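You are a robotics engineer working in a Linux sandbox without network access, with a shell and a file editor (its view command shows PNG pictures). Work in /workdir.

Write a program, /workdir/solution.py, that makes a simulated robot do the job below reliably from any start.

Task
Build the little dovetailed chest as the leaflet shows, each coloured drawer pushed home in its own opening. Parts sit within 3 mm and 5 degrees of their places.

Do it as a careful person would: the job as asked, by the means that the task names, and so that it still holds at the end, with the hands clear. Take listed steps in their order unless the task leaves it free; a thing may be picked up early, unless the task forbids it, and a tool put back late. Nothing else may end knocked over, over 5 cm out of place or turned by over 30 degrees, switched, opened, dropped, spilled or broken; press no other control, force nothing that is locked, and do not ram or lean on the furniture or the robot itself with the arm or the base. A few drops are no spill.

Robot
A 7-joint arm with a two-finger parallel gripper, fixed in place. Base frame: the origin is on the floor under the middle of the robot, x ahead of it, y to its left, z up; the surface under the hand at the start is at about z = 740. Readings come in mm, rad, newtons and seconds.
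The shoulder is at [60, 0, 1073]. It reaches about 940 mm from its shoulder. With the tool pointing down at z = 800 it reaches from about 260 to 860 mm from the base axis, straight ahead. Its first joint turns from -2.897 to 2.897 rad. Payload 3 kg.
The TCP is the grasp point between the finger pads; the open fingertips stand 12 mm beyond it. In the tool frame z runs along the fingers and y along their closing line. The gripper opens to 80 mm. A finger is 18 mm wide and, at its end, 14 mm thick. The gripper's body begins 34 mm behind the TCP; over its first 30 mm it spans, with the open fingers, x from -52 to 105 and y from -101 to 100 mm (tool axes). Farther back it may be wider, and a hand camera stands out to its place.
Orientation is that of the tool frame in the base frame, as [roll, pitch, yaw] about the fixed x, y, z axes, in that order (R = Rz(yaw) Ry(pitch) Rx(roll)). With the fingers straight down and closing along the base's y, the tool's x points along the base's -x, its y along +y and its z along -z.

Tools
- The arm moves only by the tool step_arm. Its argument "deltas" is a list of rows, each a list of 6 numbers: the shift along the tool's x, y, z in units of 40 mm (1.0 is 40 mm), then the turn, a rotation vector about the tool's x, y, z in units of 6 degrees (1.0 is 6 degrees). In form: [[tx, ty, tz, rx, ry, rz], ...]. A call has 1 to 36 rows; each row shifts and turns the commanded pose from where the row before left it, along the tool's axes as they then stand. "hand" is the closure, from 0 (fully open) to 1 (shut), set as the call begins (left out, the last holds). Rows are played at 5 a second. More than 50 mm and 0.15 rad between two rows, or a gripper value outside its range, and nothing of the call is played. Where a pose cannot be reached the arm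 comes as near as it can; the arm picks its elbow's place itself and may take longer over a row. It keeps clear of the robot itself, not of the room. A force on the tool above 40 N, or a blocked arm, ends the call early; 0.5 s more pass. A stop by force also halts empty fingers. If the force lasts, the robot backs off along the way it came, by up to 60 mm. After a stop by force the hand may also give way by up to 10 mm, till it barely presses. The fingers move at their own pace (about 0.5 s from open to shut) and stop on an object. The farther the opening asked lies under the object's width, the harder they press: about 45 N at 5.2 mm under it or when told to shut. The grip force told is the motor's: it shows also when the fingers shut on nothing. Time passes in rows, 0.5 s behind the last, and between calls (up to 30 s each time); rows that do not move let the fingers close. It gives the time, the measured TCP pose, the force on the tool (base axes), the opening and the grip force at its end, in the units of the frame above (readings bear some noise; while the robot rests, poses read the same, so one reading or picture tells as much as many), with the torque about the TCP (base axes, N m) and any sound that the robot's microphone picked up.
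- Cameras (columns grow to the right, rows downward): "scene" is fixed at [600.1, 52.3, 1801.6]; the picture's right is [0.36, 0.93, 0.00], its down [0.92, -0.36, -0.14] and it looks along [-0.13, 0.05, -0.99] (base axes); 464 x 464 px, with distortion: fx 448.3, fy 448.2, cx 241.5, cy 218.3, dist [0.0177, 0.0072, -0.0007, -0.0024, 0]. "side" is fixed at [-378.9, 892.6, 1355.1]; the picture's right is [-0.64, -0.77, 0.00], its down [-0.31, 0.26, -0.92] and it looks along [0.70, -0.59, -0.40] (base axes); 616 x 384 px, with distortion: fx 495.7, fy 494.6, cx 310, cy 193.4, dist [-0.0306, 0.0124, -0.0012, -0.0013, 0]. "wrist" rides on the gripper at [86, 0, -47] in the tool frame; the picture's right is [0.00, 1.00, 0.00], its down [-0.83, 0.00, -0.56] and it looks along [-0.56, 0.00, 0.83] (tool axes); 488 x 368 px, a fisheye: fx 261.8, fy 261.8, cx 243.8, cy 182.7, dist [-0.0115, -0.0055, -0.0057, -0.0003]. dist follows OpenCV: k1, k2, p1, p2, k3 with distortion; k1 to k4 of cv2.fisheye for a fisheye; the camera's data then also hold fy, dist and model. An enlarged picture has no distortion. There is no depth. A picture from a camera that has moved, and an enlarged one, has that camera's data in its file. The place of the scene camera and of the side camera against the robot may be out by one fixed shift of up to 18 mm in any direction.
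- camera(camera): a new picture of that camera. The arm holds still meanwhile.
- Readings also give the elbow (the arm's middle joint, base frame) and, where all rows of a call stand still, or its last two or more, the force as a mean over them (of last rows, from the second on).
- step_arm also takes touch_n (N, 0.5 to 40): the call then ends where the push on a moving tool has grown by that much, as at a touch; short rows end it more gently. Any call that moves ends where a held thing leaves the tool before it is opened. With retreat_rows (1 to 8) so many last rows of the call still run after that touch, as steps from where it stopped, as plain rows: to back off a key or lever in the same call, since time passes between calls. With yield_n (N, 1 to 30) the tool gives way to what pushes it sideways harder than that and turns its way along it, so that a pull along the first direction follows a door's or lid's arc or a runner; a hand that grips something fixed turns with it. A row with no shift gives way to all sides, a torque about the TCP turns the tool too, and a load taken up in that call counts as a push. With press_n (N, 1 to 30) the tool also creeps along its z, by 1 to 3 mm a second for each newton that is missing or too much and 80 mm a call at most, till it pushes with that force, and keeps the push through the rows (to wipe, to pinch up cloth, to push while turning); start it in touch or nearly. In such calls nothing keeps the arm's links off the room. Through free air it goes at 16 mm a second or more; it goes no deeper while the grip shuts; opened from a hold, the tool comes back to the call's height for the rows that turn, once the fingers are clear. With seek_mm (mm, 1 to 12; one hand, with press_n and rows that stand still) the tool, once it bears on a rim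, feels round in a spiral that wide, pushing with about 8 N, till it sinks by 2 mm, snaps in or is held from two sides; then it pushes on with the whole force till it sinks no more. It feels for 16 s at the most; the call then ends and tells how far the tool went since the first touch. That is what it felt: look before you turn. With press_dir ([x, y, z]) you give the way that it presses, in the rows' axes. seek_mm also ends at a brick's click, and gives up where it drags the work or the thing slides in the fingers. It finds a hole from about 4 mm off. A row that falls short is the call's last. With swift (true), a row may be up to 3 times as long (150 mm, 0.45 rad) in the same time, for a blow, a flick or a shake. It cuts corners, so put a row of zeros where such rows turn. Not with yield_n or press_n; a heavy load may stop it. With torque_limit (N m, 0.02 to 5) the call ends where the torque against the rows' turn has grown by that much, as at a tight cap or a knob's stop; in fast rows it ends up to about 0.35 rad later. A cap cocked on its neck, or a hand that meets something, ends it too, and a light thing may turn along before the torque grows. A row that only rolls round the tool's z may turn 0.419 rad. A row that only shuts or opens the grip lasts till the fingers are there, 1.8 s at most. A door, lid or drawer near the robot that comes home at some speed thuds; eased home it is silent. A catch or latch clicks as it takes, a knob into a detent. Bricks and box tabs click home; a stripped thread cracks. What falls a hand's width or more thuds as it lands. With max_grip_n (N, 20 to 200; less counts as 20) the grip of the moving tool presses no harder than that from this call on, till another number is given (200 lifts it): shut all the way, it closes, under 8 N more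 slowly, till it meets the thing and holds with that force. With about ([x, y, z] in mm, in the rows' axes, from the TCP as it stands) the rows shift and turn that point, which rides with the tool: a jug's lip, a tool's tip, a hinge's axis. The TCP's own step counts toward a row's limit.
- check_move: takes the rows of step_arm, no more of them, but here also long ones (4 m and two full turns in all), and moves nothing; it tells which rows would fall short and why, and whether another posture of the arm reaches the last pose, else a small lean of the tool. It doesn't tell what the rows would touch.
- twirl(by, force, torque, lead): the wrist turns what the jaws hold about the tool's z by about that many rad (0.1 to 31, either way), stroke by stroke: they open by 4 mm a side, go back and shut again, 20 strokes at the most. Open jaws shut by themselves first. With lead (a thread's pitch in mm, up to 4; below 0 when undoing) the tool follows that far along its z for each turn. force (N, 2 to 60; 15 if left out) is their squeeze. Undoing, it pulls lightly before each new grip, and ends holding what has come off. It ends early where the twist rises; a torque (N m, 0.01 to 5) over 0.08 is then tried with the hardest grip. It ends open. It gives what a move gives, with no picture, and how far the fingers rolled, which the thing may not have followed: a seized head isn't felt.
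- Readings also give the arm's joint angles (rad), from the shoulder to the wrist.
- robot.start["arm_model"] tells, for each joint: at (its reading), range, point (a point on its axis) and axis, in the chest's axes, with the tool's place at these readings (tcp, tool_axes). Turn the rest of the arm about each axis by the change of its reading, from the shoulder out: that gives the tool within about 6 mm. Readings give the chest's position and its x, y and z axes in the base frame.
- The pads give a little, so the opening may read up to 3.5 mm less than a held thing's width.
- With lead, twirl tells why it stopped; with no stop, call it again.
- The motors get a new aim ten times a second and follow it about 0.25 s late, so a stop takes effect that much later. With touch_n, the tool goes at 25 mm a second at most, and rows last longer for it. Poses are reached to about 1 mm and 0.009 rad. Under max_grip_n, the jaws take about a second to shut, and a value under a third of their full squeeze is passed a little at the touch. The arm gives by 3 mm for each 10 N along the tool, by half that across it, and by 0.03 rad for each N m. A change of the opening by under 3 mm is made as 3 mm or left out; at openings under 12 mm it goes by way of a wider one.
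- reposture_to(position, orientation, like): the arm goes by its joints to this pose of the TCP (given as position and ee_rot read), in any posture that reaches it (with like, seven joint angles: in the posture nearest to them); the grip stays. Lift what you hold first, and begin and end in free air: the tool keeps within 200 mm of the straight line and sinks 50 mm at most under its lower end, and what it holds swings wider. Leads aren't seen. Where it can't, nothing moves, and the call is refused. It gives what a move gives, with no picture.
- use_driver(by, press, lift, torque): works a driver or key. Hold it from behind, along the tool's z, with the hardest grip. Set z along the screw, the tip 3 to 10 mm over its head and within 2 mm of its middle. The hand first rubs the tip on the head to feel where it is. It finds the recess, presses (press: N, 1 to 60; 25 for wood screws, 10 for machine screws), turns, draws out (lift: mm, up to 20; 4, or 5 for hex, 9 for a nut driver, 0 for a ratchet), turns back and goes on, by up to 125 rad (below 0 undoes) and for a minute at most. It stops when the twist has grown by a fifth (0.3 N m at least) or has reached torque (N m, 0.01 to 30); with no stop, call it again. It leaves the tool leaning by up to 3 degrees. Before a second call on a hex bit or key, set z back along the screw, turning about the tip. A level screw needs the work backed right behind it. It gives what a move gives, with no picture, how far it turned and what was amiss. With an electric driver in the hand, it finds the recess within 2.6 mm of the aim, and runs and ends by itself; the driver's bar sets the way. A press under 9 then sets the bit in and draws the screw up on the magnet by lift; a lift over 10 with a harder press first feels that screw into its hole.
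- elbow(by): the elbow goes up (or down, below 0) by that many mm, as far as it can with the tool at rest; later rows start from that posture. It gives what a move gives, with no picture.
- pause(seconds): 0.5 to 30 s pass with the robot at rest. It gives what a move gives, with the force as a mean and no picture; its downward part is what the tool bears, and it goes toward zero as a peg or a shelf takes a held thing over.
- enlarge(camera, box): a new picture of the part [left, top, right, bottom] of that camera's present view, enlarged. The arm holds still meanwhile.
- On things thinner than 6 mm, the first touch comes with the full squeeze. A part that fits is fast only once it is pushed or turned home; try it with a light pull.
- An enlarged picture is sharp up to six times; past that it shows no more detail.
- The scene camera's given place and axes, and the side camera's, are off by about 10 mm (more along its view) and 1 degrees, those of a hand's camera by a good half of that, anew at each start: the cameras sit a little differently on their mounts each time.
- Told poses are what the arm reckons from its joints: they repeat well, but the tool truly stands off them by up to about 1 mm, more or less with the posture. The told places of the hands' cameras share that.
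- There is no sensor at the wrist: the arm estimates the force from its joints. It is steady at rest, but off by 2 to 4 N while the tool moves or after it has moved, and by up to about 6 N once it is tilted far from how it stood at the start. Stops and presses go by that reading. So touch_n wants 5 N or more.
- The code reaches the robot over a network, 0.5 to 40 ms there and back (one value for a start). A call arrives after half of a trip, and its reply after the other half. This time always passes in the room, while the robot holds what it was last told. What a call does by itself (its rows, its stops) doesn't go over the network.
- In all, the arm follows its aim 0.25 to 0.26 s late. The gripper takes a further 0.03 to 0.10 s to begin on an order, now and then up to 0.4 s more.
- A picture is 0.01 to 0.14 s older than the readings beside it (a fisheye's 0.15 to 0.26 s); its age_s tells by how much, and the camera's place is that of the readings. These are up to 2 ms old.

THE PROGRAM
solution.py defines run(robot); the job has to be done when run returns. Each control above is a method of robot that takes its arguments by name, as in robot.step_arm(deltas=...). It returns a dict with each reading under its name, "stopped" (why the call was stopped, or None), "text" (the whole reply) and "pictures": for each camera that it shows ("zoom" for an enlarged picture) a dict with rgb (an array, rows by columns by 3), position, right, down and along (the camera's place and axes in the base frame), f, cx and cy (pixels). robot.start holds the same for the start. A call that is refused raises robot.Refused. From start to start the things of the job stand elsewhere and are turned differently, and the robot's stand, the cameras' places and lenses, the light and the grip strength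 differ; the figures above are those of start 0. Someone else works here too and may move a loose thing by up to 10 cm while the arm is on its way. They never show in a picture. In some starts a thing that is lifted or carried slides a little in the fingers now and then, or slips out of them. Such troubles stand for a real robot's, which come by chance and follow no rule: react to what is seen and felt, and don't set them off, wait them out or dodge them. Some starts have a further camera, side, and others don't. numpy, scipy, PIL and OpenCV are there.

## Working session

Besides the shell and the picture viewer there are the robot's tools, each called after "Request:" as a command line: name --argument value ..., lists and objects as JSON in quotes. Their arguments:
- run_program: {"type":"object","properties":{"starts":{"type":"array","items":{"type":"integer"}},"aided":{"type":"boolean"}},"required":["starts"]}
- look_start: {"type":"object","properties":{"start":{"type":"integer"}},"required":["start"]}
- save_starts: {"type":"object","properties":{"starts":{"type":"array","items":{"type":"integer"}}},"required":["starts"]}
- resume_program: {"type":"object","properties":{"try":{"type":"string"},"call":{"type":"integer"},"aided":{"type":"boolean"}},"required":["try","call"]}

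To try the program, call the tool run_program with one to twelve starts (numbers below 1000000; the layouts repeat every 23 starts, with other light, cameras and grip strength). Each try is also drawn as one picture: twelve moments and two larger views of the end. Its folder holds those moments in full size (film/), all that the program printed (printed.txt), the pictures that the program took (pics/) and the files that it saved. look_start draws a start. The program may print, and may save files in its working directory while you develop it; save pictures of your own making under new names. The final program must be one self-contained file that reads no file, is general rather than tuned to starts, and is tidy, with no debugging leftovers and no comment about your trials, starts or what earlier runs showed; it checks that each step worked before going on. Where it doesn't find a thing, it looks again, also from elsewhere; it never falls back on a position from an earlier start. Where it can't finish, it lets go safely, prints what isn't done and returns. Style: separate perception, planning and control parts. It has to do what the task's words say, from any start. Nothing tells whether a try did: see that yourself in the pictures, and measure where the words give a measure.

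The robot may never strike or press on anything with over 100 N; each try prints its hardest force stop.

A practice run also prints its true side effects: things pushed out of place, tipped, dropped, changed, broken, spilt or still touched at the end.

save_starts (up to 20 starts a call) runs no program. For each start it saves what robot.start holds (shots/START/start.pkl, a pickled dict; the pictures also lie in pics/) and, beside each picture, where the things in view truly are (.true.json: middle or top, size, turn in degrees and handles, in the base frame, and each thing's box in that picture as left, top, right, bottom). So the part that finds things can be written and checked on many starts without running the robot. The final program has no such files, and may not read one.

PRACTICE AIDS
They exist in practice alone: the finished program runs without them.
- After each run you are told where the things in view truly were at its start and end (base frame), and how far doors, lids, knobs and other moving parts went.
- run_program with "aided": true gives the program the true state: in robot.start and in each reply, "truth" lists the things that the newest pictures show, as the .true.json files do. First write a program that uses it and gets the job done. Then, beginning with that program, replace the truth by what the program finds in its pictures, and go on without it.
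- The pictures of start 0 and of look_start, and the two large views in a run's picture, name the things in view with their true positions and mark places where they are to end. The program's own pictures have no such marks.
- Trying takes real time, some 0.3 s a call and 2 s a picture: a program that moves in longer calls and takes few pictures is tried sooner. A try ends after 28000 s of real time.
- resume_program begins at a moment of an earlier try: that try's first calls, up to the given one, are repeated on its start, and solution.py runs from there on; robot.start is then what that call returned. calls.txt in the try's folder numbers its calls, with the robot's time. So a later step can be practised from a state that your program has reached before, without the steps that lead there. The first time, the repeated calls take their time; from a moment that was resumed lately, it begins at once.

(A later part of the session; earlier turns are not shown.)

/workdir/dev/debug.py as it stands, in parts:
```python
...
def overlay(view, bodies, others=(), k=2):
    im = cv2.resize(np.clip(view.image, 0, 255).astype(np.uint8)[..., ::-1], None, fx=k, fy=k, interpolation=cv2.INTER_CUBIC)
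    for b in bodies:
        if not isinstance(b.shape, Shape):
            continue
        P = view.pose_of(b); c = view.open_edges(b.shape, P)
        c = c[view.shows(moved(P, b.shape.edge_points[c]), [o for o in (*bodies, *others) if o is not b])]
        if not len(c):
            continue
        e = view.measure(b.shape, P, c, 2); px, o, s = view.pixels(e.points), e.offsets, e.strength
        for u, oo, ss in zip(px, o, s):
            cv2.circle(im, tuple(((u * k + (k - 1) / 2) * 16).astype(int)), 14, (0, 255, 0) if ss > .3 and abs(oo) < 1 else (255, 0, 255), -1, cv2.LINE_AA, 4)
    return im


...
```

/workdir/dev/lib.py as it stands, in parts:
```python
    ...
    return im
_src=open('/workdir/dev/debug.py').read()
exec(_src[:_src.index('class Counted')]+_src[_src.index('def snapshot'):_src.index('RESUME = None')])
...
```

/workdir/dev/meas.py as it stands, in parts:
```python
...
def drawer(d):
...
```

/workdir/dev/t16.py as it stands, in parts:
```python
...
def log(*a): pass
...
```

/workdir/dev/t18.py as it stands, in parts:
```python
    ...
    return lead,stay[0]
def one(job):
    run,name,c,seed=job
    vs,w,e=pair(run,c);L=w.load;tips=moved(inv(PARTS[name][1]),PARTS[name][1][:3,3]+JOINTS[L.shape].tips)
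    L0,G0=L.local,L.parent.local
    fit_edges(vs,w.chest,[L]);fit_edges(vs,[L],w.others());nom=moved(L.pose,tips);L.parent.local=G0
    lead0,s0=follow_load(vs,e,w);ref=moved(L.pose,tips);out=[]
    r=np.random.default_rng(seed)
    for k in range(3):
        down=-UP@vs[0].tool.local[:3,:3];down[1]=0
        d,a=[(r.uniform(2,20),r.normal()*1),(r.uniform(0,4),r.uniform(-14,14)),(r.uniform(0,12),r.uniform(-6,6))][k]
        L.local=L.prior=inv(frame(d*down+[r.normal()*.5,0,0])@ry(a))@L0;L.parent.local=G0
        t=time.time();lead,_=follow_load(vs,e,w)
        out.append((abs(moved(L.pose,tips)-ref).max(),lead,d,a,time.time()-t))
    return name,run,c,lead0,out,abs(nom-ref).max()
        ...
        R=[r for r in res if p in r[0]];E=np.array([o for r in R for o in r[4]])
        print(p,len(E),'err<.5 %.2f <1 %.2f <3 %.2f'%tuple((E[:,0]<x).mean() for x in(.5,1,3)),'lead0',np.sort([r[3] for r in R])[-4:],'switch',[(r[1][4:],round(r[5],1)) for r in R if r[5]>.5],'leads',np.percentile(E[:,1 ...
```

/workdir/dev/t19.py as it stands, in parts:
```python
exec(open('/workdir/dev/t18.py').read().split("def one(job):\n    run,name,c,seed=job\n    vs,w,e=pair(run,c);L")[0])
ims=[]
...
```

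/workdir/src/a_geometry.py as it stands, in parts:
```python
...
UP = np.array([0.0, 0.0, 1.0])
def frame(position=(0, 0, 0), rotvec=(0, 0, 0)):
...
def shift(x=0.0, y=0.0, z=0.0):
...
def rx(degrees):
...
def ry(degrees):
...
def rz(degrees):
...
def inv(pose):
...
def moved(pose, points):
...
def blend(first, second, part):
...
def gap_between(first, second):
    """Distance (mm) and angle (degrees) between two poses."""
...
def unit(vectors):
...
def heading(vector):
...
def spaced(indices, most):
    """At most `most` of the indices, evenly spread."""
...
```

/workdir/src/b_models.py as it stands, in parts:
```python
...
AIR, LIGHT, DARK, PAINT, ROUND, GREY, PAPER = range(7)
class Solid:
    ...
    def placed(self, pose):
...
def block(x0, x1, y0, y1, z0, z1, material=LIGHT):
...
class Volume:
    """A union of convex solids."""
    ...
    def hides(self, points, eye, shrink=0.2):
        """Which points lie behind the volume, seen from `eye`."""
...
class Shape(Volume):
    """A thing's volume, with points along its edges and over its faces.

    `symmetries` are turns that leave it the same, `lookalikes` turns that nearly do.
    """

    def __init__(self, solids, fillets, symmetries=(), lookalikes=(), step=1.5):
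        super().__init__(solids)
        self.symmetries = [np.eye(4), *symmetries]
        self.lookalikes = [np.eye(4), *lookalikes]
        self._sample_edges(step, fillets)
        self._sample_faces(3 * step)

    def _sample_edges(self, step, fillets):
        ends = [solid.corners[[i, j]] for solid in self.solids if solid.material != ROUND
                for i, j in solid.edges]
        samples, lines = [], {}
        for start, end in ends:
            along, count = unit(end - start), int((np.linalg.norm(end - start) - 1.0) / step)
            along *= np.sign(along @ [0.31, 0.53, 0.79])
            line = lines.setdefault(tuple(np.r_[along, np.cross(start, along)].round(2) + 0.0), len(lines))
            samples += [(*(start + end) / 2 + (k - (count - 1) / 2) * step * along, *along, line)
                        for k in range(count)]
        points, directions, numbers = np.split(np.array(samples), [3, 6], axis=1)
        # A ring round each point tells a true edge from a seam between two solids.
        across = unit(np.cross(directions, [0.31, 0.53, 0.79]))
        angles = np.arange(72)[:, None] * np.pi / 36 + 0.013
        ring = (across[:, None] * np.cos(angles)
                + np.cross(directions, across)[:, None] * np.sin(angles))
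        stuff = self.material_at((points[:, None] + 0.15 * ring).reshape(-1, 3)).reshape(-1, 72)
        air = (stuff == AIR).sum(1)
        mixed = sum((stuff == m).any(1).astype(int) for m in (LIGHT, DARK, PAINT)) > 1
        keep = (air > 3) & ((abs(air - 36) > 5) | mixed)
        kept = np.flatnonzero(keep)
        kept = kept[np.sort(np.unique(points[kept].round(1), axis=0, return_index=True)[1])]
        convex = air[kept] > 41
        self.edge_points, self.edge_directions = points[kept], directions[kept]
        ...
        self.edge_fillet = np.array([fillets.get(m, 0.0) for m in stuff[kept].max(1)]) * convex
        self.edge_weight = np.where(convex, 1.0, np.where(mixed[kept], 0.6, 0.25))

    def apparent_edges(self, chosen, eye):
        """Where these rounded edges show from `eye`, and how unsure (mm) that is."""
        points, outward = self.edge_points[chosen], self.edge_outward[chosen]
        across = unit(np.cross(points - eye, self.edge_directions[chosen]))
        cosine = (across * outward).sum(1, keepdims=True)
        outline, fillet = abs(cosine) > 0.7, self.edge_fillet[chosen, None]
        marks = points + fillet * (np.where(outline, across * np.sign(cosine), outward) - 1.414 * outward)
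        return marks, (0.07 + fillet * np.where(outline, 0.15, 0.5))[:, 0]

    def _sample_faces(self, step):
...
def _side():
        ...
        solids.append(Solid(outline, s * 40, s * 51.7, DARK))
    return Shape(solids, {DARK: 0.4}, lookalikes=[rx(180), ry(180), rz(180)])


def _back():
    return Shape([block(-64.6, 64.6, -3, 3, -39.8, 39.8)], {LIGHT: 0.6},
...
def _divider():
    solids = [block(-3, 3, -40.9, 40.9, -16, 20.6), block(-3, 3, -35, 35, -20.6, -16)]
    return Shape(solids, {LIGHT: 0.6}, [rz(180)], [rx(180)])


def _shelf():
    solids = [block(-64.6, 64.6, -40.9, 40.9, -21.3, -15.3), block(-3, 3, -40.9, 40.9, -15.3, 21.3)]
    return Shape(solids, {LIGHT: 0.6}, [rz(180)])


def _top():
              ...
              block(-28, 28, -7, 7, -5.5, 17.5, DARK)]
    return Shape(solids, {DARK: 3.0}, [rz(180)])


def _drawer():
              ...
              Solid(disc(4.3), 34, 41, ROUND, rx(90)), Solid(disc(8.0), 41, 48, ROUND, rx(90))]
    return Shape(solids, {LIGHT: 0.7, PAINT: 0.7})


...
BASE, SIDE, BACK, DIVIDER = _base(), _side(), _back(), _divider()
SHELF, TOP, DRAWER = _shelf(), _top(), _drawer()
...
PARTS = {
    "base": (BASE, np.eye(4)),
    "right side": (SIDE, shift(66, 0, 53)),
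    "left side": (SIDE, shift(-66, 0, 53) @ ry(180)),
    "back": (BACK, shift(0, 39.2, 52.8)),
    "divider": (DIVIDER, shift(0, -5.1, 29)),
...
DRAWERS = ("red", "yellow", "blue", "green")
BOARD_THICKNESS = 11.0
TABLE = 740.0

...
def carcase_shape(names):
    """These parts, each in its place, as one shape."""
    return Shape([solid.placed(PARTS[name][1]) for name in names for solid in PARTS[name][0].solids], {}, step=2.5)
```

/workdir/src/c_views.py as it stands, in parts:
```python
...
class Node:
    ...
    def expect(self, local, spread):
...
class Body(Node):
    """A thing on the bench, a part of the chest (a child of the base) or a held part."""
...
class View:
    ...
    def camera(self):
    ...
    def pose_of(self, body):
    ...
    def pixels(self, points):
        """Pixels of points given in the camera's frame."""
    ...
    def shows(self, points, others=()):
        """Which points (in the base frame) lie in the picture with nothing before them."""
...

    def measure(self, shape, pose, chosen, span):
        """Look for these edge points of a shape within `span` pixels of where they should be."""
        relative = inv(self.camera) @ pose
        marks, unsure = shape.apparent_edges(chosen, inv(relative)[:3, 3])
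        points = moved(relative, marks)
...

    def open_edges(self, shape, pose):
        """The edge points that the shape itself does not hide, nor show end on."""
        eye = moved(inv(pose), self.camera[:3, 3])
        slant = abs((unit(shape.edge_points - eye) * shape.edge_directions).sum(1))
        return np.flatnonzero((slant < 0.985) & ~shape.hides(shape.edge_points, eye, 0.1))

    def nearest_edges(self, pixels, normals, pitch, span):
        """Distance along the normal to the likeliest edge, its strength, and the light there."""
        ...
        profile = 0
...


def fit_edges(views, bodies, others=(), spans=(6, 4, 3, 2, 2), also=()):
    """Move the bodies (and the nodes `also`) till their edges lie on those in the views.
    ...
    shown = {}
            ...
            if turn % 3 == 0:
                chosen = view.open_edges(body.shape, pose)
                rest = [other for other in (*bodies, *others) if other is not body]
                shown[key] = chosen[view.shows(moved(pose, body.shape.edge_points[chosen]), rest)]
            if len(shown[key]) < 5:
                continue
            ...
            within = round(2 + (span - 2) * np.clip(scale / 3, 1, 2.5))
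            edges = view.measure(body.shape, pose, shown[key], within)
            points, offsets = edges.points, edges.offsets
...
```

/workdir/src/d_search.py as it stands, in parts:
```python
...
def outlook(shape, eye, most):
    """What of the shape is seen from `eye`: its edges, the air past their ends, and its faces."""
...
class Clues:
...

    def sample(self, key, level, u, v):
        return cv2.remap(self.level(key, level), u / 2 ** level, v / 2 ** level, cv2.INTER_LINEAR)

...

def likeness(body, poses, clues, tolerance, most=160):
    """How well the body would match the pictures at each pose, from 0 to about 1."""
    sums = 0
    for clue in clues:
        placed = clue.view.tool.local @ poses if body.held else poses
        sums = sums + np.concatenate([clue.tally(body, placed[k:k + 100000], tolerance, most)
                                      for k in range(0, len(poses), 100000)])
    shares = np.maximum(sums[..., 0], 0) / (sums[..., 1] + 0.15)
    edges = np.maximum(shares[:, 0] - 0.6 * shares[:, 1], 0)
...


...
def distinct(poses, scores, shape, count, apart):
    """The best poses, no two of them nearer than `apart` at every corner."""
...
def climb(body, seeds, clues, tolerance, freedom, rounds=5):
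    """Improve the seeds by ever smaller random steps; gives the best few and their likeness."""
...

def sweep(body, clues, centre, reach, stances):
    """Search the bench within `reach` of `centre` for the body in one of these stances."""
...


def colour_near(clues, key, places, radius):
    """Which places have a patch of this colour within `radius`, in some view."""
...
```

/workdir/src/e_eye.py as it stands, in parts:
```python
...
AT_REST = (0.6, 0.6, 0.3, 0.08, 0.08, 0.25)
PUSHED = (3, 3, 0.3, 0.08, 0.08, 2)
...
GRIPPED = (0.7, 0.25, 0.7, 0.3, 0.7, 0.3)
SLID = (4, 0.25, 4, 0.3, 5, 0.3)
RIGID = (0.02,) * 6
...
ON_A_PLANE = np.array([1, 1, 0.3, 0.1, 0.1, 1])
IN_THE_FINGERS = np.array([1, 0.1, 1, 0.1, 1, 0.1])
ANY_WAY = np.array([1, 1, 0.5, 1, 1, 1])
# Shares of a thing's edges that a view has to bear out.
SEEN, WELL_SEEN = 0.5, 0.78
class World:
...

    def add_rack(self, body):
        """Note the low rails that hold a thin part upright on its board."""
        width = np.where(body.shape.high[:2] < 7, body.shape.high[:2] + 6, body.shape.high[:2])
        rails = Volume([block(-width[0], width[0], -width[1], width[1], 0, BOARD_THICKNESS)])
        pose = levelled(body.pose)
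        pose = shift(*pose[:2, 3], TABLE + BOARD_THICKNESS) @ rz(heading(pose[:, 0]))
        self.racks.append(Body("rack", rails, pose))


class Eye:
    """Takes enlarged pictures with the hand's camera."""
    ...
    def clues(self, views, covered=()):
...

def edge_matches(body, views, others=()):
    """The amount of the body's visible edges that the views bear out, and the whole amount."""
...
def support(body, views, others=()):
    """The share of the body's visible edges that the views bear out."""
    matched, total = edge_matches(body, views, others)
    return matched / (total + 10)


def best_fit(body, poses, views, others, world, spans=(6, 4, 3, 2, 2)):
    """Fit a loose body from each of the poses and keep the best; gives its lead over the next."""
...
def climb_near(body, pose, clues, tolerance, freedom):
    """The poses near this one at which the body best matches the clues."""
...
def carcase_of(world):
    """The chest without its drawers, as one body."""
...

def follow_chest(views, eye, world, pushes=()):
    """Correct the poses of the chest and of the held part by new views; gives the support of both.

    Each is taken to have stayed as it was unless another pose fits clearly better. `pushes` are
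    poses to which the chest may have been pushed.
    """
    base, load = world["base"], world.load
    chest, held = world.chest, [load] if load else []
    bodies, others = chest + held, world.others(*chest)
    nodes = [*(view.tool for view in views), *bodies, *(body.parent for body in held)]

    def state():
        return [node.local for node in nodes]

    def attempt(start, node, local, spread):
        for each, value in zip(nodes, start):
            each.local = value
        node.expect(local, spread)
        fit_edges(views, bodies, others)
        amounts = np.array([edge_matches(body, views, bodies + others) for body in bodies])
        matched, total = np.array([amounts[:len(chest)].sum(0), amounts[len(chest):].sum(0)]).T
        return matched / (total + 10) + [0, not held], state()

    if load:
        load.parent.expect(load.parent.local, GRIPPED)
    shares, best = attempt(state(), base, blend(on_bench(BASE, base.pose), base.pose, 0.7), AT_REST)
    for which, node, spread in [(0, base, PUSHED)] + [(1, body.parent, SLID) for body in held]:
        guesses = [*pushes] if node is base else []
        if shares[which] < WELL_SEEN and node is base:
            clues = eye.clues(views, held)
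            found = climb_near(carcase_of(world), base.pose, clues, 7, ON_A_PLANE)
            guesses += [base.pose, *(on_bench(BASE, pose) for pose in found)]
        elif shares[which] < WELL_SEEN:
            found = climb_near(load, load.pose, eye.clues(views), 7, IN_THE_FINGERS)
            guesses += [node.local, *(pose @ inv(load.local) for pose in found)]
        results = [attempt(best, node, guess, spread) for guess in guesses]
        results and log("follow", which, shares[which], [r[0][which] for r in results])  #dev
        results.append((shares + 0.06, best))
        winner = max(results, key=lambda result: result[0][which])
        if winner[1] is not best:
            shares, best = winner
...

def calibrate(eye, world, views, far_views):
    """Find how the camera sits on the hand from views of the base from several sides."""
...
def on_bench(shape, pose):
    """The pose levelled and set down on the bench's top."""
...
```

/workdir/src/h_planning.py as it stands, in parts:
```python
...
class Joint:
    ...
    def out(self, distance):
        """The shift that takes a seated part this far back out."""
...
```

```bash
cd /workdir; python3 - <<'E'
import re
def sub(path, old, new, count=1):
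    s=open(path).read(); assert s.count(old)>=1, (path, old); open(path,'w').write(s.replace(old,new,count))
B='src/b_models.py'
sub(B,'''    `symmetries` are turns that leave it the same, `lookalikes` turns that nearly do.
    """

    def __init__(self, solids, fillets, symmetries=(), lookalikes=(), step=1.5):
        super().__init__(solids)
        self.symmetries = [np.eye(4), *symmetries]
        self.lookalikes = [np.eye(4), *lookalikes]
''','''    `symmetries` are turns that leave it the same, `lookalikes` turns that nearly do, and
    `stances` turns in which it can rest on the bench.
    """

    def __init__(self, solids, fillets, symmetries=(), lookalikes=(), stances=(), step=1.5):
        super().__init__(solids)
        self.symmetries = [np.eye(4), *symmetries]
        self.lookalikes = [np.eye(4), *lookalikes]
        self.stances = [np.eye(4), *stances]
''')
sub(B,'''        self.edge_weight = np.where(convex, 1.0, np.where(mixed[kept], 0.6, 0.25))
''','''        self.edge_weight = np.where(convex, 1.0, np.where(mixed[kept], 0.6, 0.25))
        self.few_per_edge = np.concatenate([spaced(np.flatnonzero(self.edge_line == line), 6)
                                            for line in np.unique(self.edge_line)])

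    def open_edges(self, eye, among=slice(None)):
        """The edge points that the shape itself neither hides from `eye` nor shows end on."""
        chosen = np.arange(len(self.edge_points))[among]
        points = self.edge_points[chosen]
        slant = abs((unit(points - eye) * self.edge_directions[chosen]).sum(1))
        return chosen[(slant < 0.985) & ~self.hides(points, eye, 0.1)]
''')
sub(B,'''lookalikes=[rx(180), ry(180), rz(180)])''','''lookalikes=[rx(180), ry(180), rz(180)],
                 stances=[rx(180), ry(90), ry(-90), rx(90), rx(-90)])''')
sub(B,'''                 [rx(180), ry(180), rz(180)])


def _divider''','''                 [rx(180), ry(180), rz(180)], stances=[rx(90), ry(90)])


def _divider''')
sub(B,'''[rz(180)], [rx(180)])''','''[rz(180)], [rx(180)], [rx(180), rx(90), ry(90)])''')
sub(B,'''    return Shape(solids, {LIGHT: 0.6}, [rz(180)])
''','''    return Shape(solids, {LIGHT: 0.6}, [rz(180)], stances=[rx(90)])
''')
sub(B,'''{DARK: 3.0}, [rz(180)])''','''{DARK: 3.0}, [rz(180)], stances=[rx(90), ry(90)])''')
sub(B,'''{LIGHT: 0.7, PAINT: 0.7})''','''{LIGHT: 0.7, PAINT: 0.7}, stances=[rx(180), rx(-90), ry(90), ry(-90)])''')
sub(B,'''BOARD_THICKNESS = 11.0
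''','''# The low rails that hold the thin parts upright on their board.
RACKS = {SIDE: Volume([block(-11, 11, -38, 38, 0, 10)]), BACK: Volume([block(-42, 42, -8, 8, 0, 10)]),
         DIVIDER: Volume([block(-8, 8, -26, 26, 0, 5)])}
BOARD_THICKNESS = 11.0
''')
sub(B,'''    return Shape([solid.placed(PARTS[name][1]) for name in names for solid in PARTS[name][0].solids], {}, step=2.5)''',
'''    solids = [solid.placed(PARTS[name][1]) for name in names for solid in PARTS[name][0].solids]
    return Shape(solids, {}, step=2.5)''')

C='src/c_views.py'
s=open(C).read()
a=s.index('    def open_edges(self'); b=s.index('    def nearest_edges')
s=s[:a]+'''    def edges_in_sight(self, body, others):
        """The body's edge points that nothing hides."""
        pose, rest = self.pose_of(body), [other for other in others if other is not body]
        chosen = body.shape.open_edges(moved(inv(pose), self.camera[:3, 3]))
        return chosen[self.shows(moved(pose, body.shape.edge_points[chosen]), rest)]

'''+s[b:]
open(C,'w').write(s)
sub(C,'''                chosen = view.open_edges(body.shape, pose)
                rest = [other for other in (*bodies, *others) if other is not body]
                shown[key] = chosen[view.shows(moved(pose, body.shape.edge_points[chosen]), rest)]
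''','''                shown[key] = view.edges_in_sight(body, {*bodies, *others})
''')
sub(C,'''    def measure(self, shape, pose, chosen, span):
        """Look for these edge points of a shape within `span` pixels of where they should be."""
        relative = inv(self.camera) @ pose
''','''    def measure(self, body, chosen, span):
        """Look for these edge points of a body within `span` pixels of where they should be."""
        shape, relative = body.shape, inv(self.camera) @ self.pose_of(body)
''')
sub(C,'view.measure(body.shape, pose, shown[key], within)','view.measure(body, shown[key], within)')

D='src/d_search.py'
sub(D,'''    slant = abs((unit(shape.edge_points - eye) * shape.edge_directions).sum(1))
    edges = np.flatnonzero((slant < 0.95) & (shape.edge_weight > 0.3)
                           & ~shape.hides(shape.edge_points, eye, 0.1))
''','''    edges = shape.open_edges(eye, shape.edge_weight > 0.3)
''')
s=open(D).read()
a=s.index('    def sample(self, key'); b=s.index('def likeness')
s=s[:a]+'''    def project(self, relative, points):
        """Pixel columns and rows of the points, for each pose (in the camera's frame)."""
        homogeneous = np.c_[points, np.ones(len(points))].astype(np.float32).T
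        x, y, z = (relative[:, row].astype(np.float32) @ homogeneous for row in range(3))
        scale = np.float32(self.view.focal) / np.maximum(z, 1)
        return x * scale + np.float32(self.view.centre[0]), y * scale + np.float32(self.view.centre[1])

    def sample(self, key, level, u, v):
        return cv2.remap(self.level(key, level), u / 2 ** level, v / 2 ** level, cv2.INTER_LINEAR)

    def line_matches(self, relative, points, directions, level):
        """For each pose and point: how well an edge runs there in that direction, and if it is seen."""
        u, v = self.project(relative, points)
        du, dv = np.subtract(self.project(relative, points + directions), (u, v))
        found = self.sample("edges", level, u, v)
        match = found[..., 0] * (dv * dv - du * du) - 2 * found[..., 1] * du * dv
        return match / (du * du + dv * dv + 1e-6), found[..., 2]

    def tally(self, body, poses, tolerance, most):
        """For each pose: matched and seen shares of the edges, of the air past them, of each material."""
        view = self.view
        relative = (inv(view.camera) @ poses)[:, :3].astype(np.float32)
        materials = sorted(set(body.shape.face_material) - {ROUND})
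        sums = np.zeros((len(poses), 2 + len(materials), 2))
        depth = np.maximum(relative[:, 2, 3], 1)
        outside = abs(view.pixels(relative[:, :, 3]) - view.size / 2) - view.size / 2
        near = np.flatnonzero(outside.max(1) < 0.7 * body.shape.radius * view.focal / depth)
        if not len(near):
            return sums
        distance = np.median(np.maximum(depth[near], 60))
        level = int(np.clip(np.round(np.log2(tolerance * view.focal / distance / 1.4)), 0, 5))
        # Poses that are seen from much the same side share one outlook.
        cell = 0.25 * 1.3 ** np.round(np.log(distance) / np.log(1.3))
        eyes = -np.einsum("nij,ni->nj", relative[near, :, :3], relative[near, :, 3])
        cells = np.round(eyes / cell).astype(int)
        codes = cells @ [1, 1000, 1000000]
        for code in np.unique(codes):
            group = near[codes == code]
            lines, faces = outlook(body.shape, tuple(cells[np.argmax(codes == code)] * cell), most)
            for row, (points, directions) in enumerate(lines):
                if len(points):
                    sums[group, row] = np.mean(self.line_matches(relative[group], points, directions, level), 2).T
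            for material, points in faces.items():
                key = body.name if material == PAINT else material
                found = self.sample(key, level, *self.project(relative[group], points))
                sums[group, 2 + materials.index(material)] = found.mean(1)
        return sums


'''+s[b:]
a=s.index('def likeness'); b=s.index('    shares = np.maximum(sums')
s=s[:a]+'''def likeness(body, poses, clues, tolerance, most=160):
    """How well the body would match the pictures at each pose, from 0 to about 1."""
    batches = np.array_split(poses, 1 + len(poses) // 100000)
    sums = sum(np.concatenate([clue.tally(body, batch, tolerance, most) for batch in batches])
               for clue in clues)
'''+s[b:]
a=s.index('def sweep('); b=s.index('def colour_near')
s=s[:a]+'''def attitudes(shape, leaning):
    """The ways in which the shape may rest, flat or also leaning, without those that look alike."""
    turns = list(shape.stances)
    if leaning:
        turns += [turn for angle in range(0, 360, 18) for turn in (rx(angle), ry(angle), ry(90) @ rz(angle))]
    kept = []
    for turn in turns:
        twins = [other @ a @ b for other in kept for a in shape.symmetries for b in shape.lookalikes]
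        if all(turn[2] @ twin[2] < 0.99 for twin in twins):
            kept.append(turn)
    return kept


def sweep(body, clues, centre, reach, stances, floors):
    """Search within `reach` of `centre` for the body, in one of these stances on one of these floors."""
    shape = body.shape
    step = max(6.0, shape.radius / 14)
    axis = np.arange(-reach, reach + 1, step)
    spots = np.stack(np.meshgrid(axis, axis), -1).reshape(-1, 2)
    spots = spots[np.linalg.norm(spots, axis=1) <= reach] + centre[:2]
    key = body.name if body.name in DRAWERS else min(set(shape.face_material), key=lambda m: m != DARK)
    seeds = []
    for stance, floor in itertools.product(stances, floors):
        places = np.c_[spots, np.full(len(spots), floor - moved(stance, shape.corners)[:, 2].min())]
        places = places[colour_near(clues, key, places, 0.8 * shape.radius)]
        halved = any(np.allclose(rz(180) @ stance, stance @ s, atol=1e-6) for s in shape.symmetries)
        yaws = np.arange(0, 180 if halved else 360, np.degrees(1.5 * step / shape.radius))
        poses = np.repeat(np.float32([rz(yaw) @ stance for yaw in yaws]), len(places), axis=0)
        poses[:, :3, 3] = np.tile(places, (len(yaws), 1))
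        if len(poses):
            seeds.append(distinct(poses, likeness(body, poses, clues, step, 56), shape, 60, 2 * step))
    if not seeds:
        return [], []
    seeds, _ = distinct(*map(np.concatenate, zip(*seeds)), shape, 60 + 4 * len(seeds), 2 * step)
    tilt = 1.5 if shape in (DRAWER, SHELF) or len(stances) > 1 else 0.4 * (body.name in PARTS)
    return climb(body, seeds.astype(float), clues, step, np.array([1, 1, 0.5 * (tilt > 0), tilt, tilt, 1]))


'''+s[b:]+'''

def likely_grips(load, clue, count=8):
    """Ways in which the held part may have sunk and turned in the fingers, the likeliest first."""
    view, shape = clue.view, load.shape
    down = unit(-UP @ view.tool.local[:3, :3] * [1, 0, 1])
    across = np.cross(down, [0, 1, 0])
    fine = np.array([frame(sink * down + aside * across) @ ry(turn)
                     for sink in (-1, 0, 1) for aside in (-2, -1, 0, 1, 2) for turn in (-1, 0, 1)])
    poses, scores = [], []
    for sink, turn in itertools.product(range(0, 25, 3), range(-27, 28, 3)):
        poses.append(frame(sink * down) @ fine @ ry(turn) @ load.pose)
        relative = inv(view.mount.local) @ poses[-1]
        eye = inv(relative[len(fine) // 2])[:3, 3]
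        chosen = shape.open_edges(eye, shape.few_per_edge)
        marks = shape.apparent_edges(chosen, eye)[0]
        match, seen = clue.line_matches(relative, marks, shape.edge_directions[chosen], 2)
        scores.append((match - 0.35 * seen) @ shape.edge_weight[chosen])
    return distinct(np.concatenate(poses), np.concatenate(scores), shape, count, 2.0)[0] @ inv(load.local)
'''
open(D,'w').write(s)

F='src/e_eye.py'
sub(F,'SLID = (4, 0.25, 4, 0.3, 5, 0.3)','SLID = (2, 0.25, 2, 0.3, 2, 0.3)')
sub(F,'IN_THE_FINGERS = np.array([1, 0.1, 1, 0.1, 1, 0.1])\n','')
s=open(F).read()
a=s.index('    def add_rack'); b=s.index('class Eye')
s=s[:a]+'''    def add_rack(self, body):
        """Note the rails in which a thin part stands on its board."""
        pose = shift(*body.pose[:2, 3], TABLE + BOARD_THICKNESS) @ rz(heading(body.pose[:, 0]))
        self.racks.append(Body("rack", RACKS[body.shape], pose))


'''+s[b:]
a=s.index('def edge_matches'); b=s.index('def best_fit')
s=s[:a]+'''def edge_matches(body, views, others=(), balance=0.0):
    """The amount of the body's visible edges that the views bear out, and the whole amount.

    With `balance` (up to 1), short edges count more nearly as much as long ones.
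    """
    matched = total = 0.0
    for view in views:
        chosen = view.edges_in_sight(body, others)
        if len(chosen):
            edges, lines = view.measure(body, chosen, 3), body.shape.edge_line[chosen]
            close = np.exp(-(edges.offsets / np.hypot(1.0, 0.25 * edges.scale)) ** 2)
            weight = edges.lit * body.shape.edge_weight[chosen] / (1 + (2 * edges.unsure / edges.scale) ** 2)
            weight /= np.maximum(np.bincount(lines)[lines] / 4, 1) ** balance
            matched += (weight * np.sqrt(edges.strength) * close).sum()
            total += weight.sum()
    return matched, total


def support(body, views, others=()):
    """The share of the body's visible edges that the views bear out."""
    matched, total = edge_matches(body, views, others)
    return matched / (total + 10)


def evidence(body, views, others=(), balance=0.0):
    """How much more of the body's edges the views bear out than chance would."""
    matched, total = edge_matches(body, views, others, balance)
    return matched - 0.35 * total


def paint_of(drawer, clues):
    """The colour of the drawer's front."""
    return max(DRAWERS, key=lambda name: likeness(Body(name, DRAWER, drawer.pose), drawer.pose[None], clues, 1.0))


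'''+s[b:]
s=s.replace('''        matched, total = edge_matches(body, views, others)
        results.append((matched - 0.35 * total, body.local,''','''        results.append((evidence(body, views, others), body.local,''')
a=s.index('def follow_chest'); b=s.index('def calibrate')
s=s[:a]+'''def follow_chest(views, eye, world, pushes=()):
    """Correct the poses of the chest's parts by new views; gives their support.

    The chest is taken to have stayed where it was unless another pose fits clearly better.
    `pushes` are poses to which it may have been pushed.
    """
    base, chest, held = world["base"], world.chest, [world.load] if world.load else []
    others, nodes = world.others(*chest) + held, [*(view.tool for view in views), *chest]

    def restore(state):
        for node, local in zip(nodes, state):
            node.local = local

    def attempt(state, pose, spread):
        restore(state)
        base.expect(pose, spread)
        fit_edges(views, chest, others)
        matched, total = np.sum([edge_matches(part, views, chest + others) for part in chest], axis=0)
        return matched / (total + 10), [node.local for node in nodes]

    share, state = attempt([node.local for node in nodes], blend(on_bench(BASE, base.pose), base.pose, 0.7), AT_REST)
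    guesses = list(pushes)
    if share < WELL_SEEN:
        found = climb_near(carcase_of(world), base.pose, eye.clues(views, held), 7, ON_A_PLANE)
        guesses += [base.pose, *(on_bench(BASE, pose) for pose in found)]
    best = max((attempt(state, guess, PUSHED) for guess in guesses), key=lambda result: result[0], default=(0,))
    if best[0] > share + 0.06:
        log("follow chest", share, best[0])  #dev
        share, state = best
    restore(state)
    base.expect(base.local, AT_REST)
    return share


def follow_load(views, eye, world, may_slide):
    """Correct how the held part sits in the fingers; gives its support."""
    load, others = world.load, world.others()
    grip, start = load.parent, load.parent.local

    def attempt(guess, spread):
        grip.expect(guess, spread)
        fit_edges(views, [load], others)
        distance, angle = gap_between(start, grip.local)
        return evidence(load, views, others, 0.75) / len(views) - 0.12 * (distance + angle), grip.local

    guesses = likely_grips(load, eye.clues(views[-1:])[0]) if may_slide else []
    stayed = max((attempt(start @ shift(0, 0, z), GRIPPED) for z in (0, -0.7, 0.7)), key=lambda result: result[0])
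    slid = max((attempt(guess, SLID) for guess in guesses), key=lambda result: result[0], default=stayed)
    follow_load.lead = slid[0] - stayed[0]  #dev
    grip.expect(slid[1] if slid[0] > stayed[0] + 4.0 else stayed[1], GRIPPED)
    return support(load, views, others)


'''+s[b:]
open(F,'w').write(s)
G='dev/debug.py'
s=open(G).read()
a=s.index('        P = view.pose_of(b); c = view.open_edges'); b=s.index('        if not len(c):')
s=s[:a]+'        c = view.edges_in_sight(b, (*bodies, *others))\n'+s[b:]
s=s.replace('view.measure(b.shape, P, c, 2)','view.measure(b, c, 2)')
open(G,'w').write(s)
s=open('dev/t18.py').read()
s="exec(open('/workdir/dev/t16.py').read().split('def one')[0])\n"+s[s.index('def one(job)'):]
s=s.replace("lead0,s0=follow_load(vs,e,w)","follow_load(vs,e,w,1);lead0=follow_load.lead").replace("lead,_=follow_load(vs,e,w)","follow_load(vs,e,w,1);lead=follow_load.lead").replace("(r[1][4:],round(r[5],1)) for r in R if r[5]>.5","(r[1][4:],round(r[5],1)) for r in R if r[5]>.8")
open('dev/t18.py','w').write(s)
E
export OMP_NUM_THREADS=1; python3 dev/t18.py side,back,divider,shelf,top,red,blue,green | sed 's/np.float64//g'
```

```text
side 93 err<.5 0.98 <1 1.00 <3 1.00 lead0 [0.28 0.38 0.41 1.01] switch [] leads [ 8.77 19.79 27.82] t 0.4
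back 39 err<.5 0.72 <1 0.77 <3 1.00 lead0 [0.12 0.14 0.71 1.7 ] switch [('start12', (1.0))] leads [1.43 7.72 9.49] t 0.5
divider 39 err<.5 0.15 <1 0.26 <3 0.67 lead0 [0.02 0.09 0.11 0.39] switch [('start9', (0.8))] leads [-0.91  2.96  6.58] t 0.4
shelf 36 err<.5 1.00 <1 1.00 <3 1.00 lead0 [0.05 0.14 0.31 0.51] switch [] leads [14.73 23.93 29.15] t 0.6
top 39 err<.5 1.00 <1 1.00 <3 1.00 lead0 [0.03 0.04 0.21 0.33] switch [] leads [44.41 63.77 67.5 ] t 0.7
red 39 err<.5 0.54 <1 0.59 <3 0.64 lead0 [2.43 4.09 4.65 9.88] switch [('start2', (5.7)), ('start16', (6.7)), ('start9', (1.3))] leads [ 6.03 16.15 21.75] t 0.5
blue 36 err<.5 0.44 <1 0.61 <3 0.64 lead0 [2.63 3.23 4.79 4.88] switch [('start3', (0.8)), ('start7', (3.4)), ('start8', (9.5))] leads [11.26 23.03 25.73] t 0.5
green 33 err<.5 0.64 <1 0.64 <3 0.67 lead0 [0.4  0.93 3.55 5.07] switch [('start13', (10.8))] leads [ 0.46 20.86 25.72] t 0.6
```

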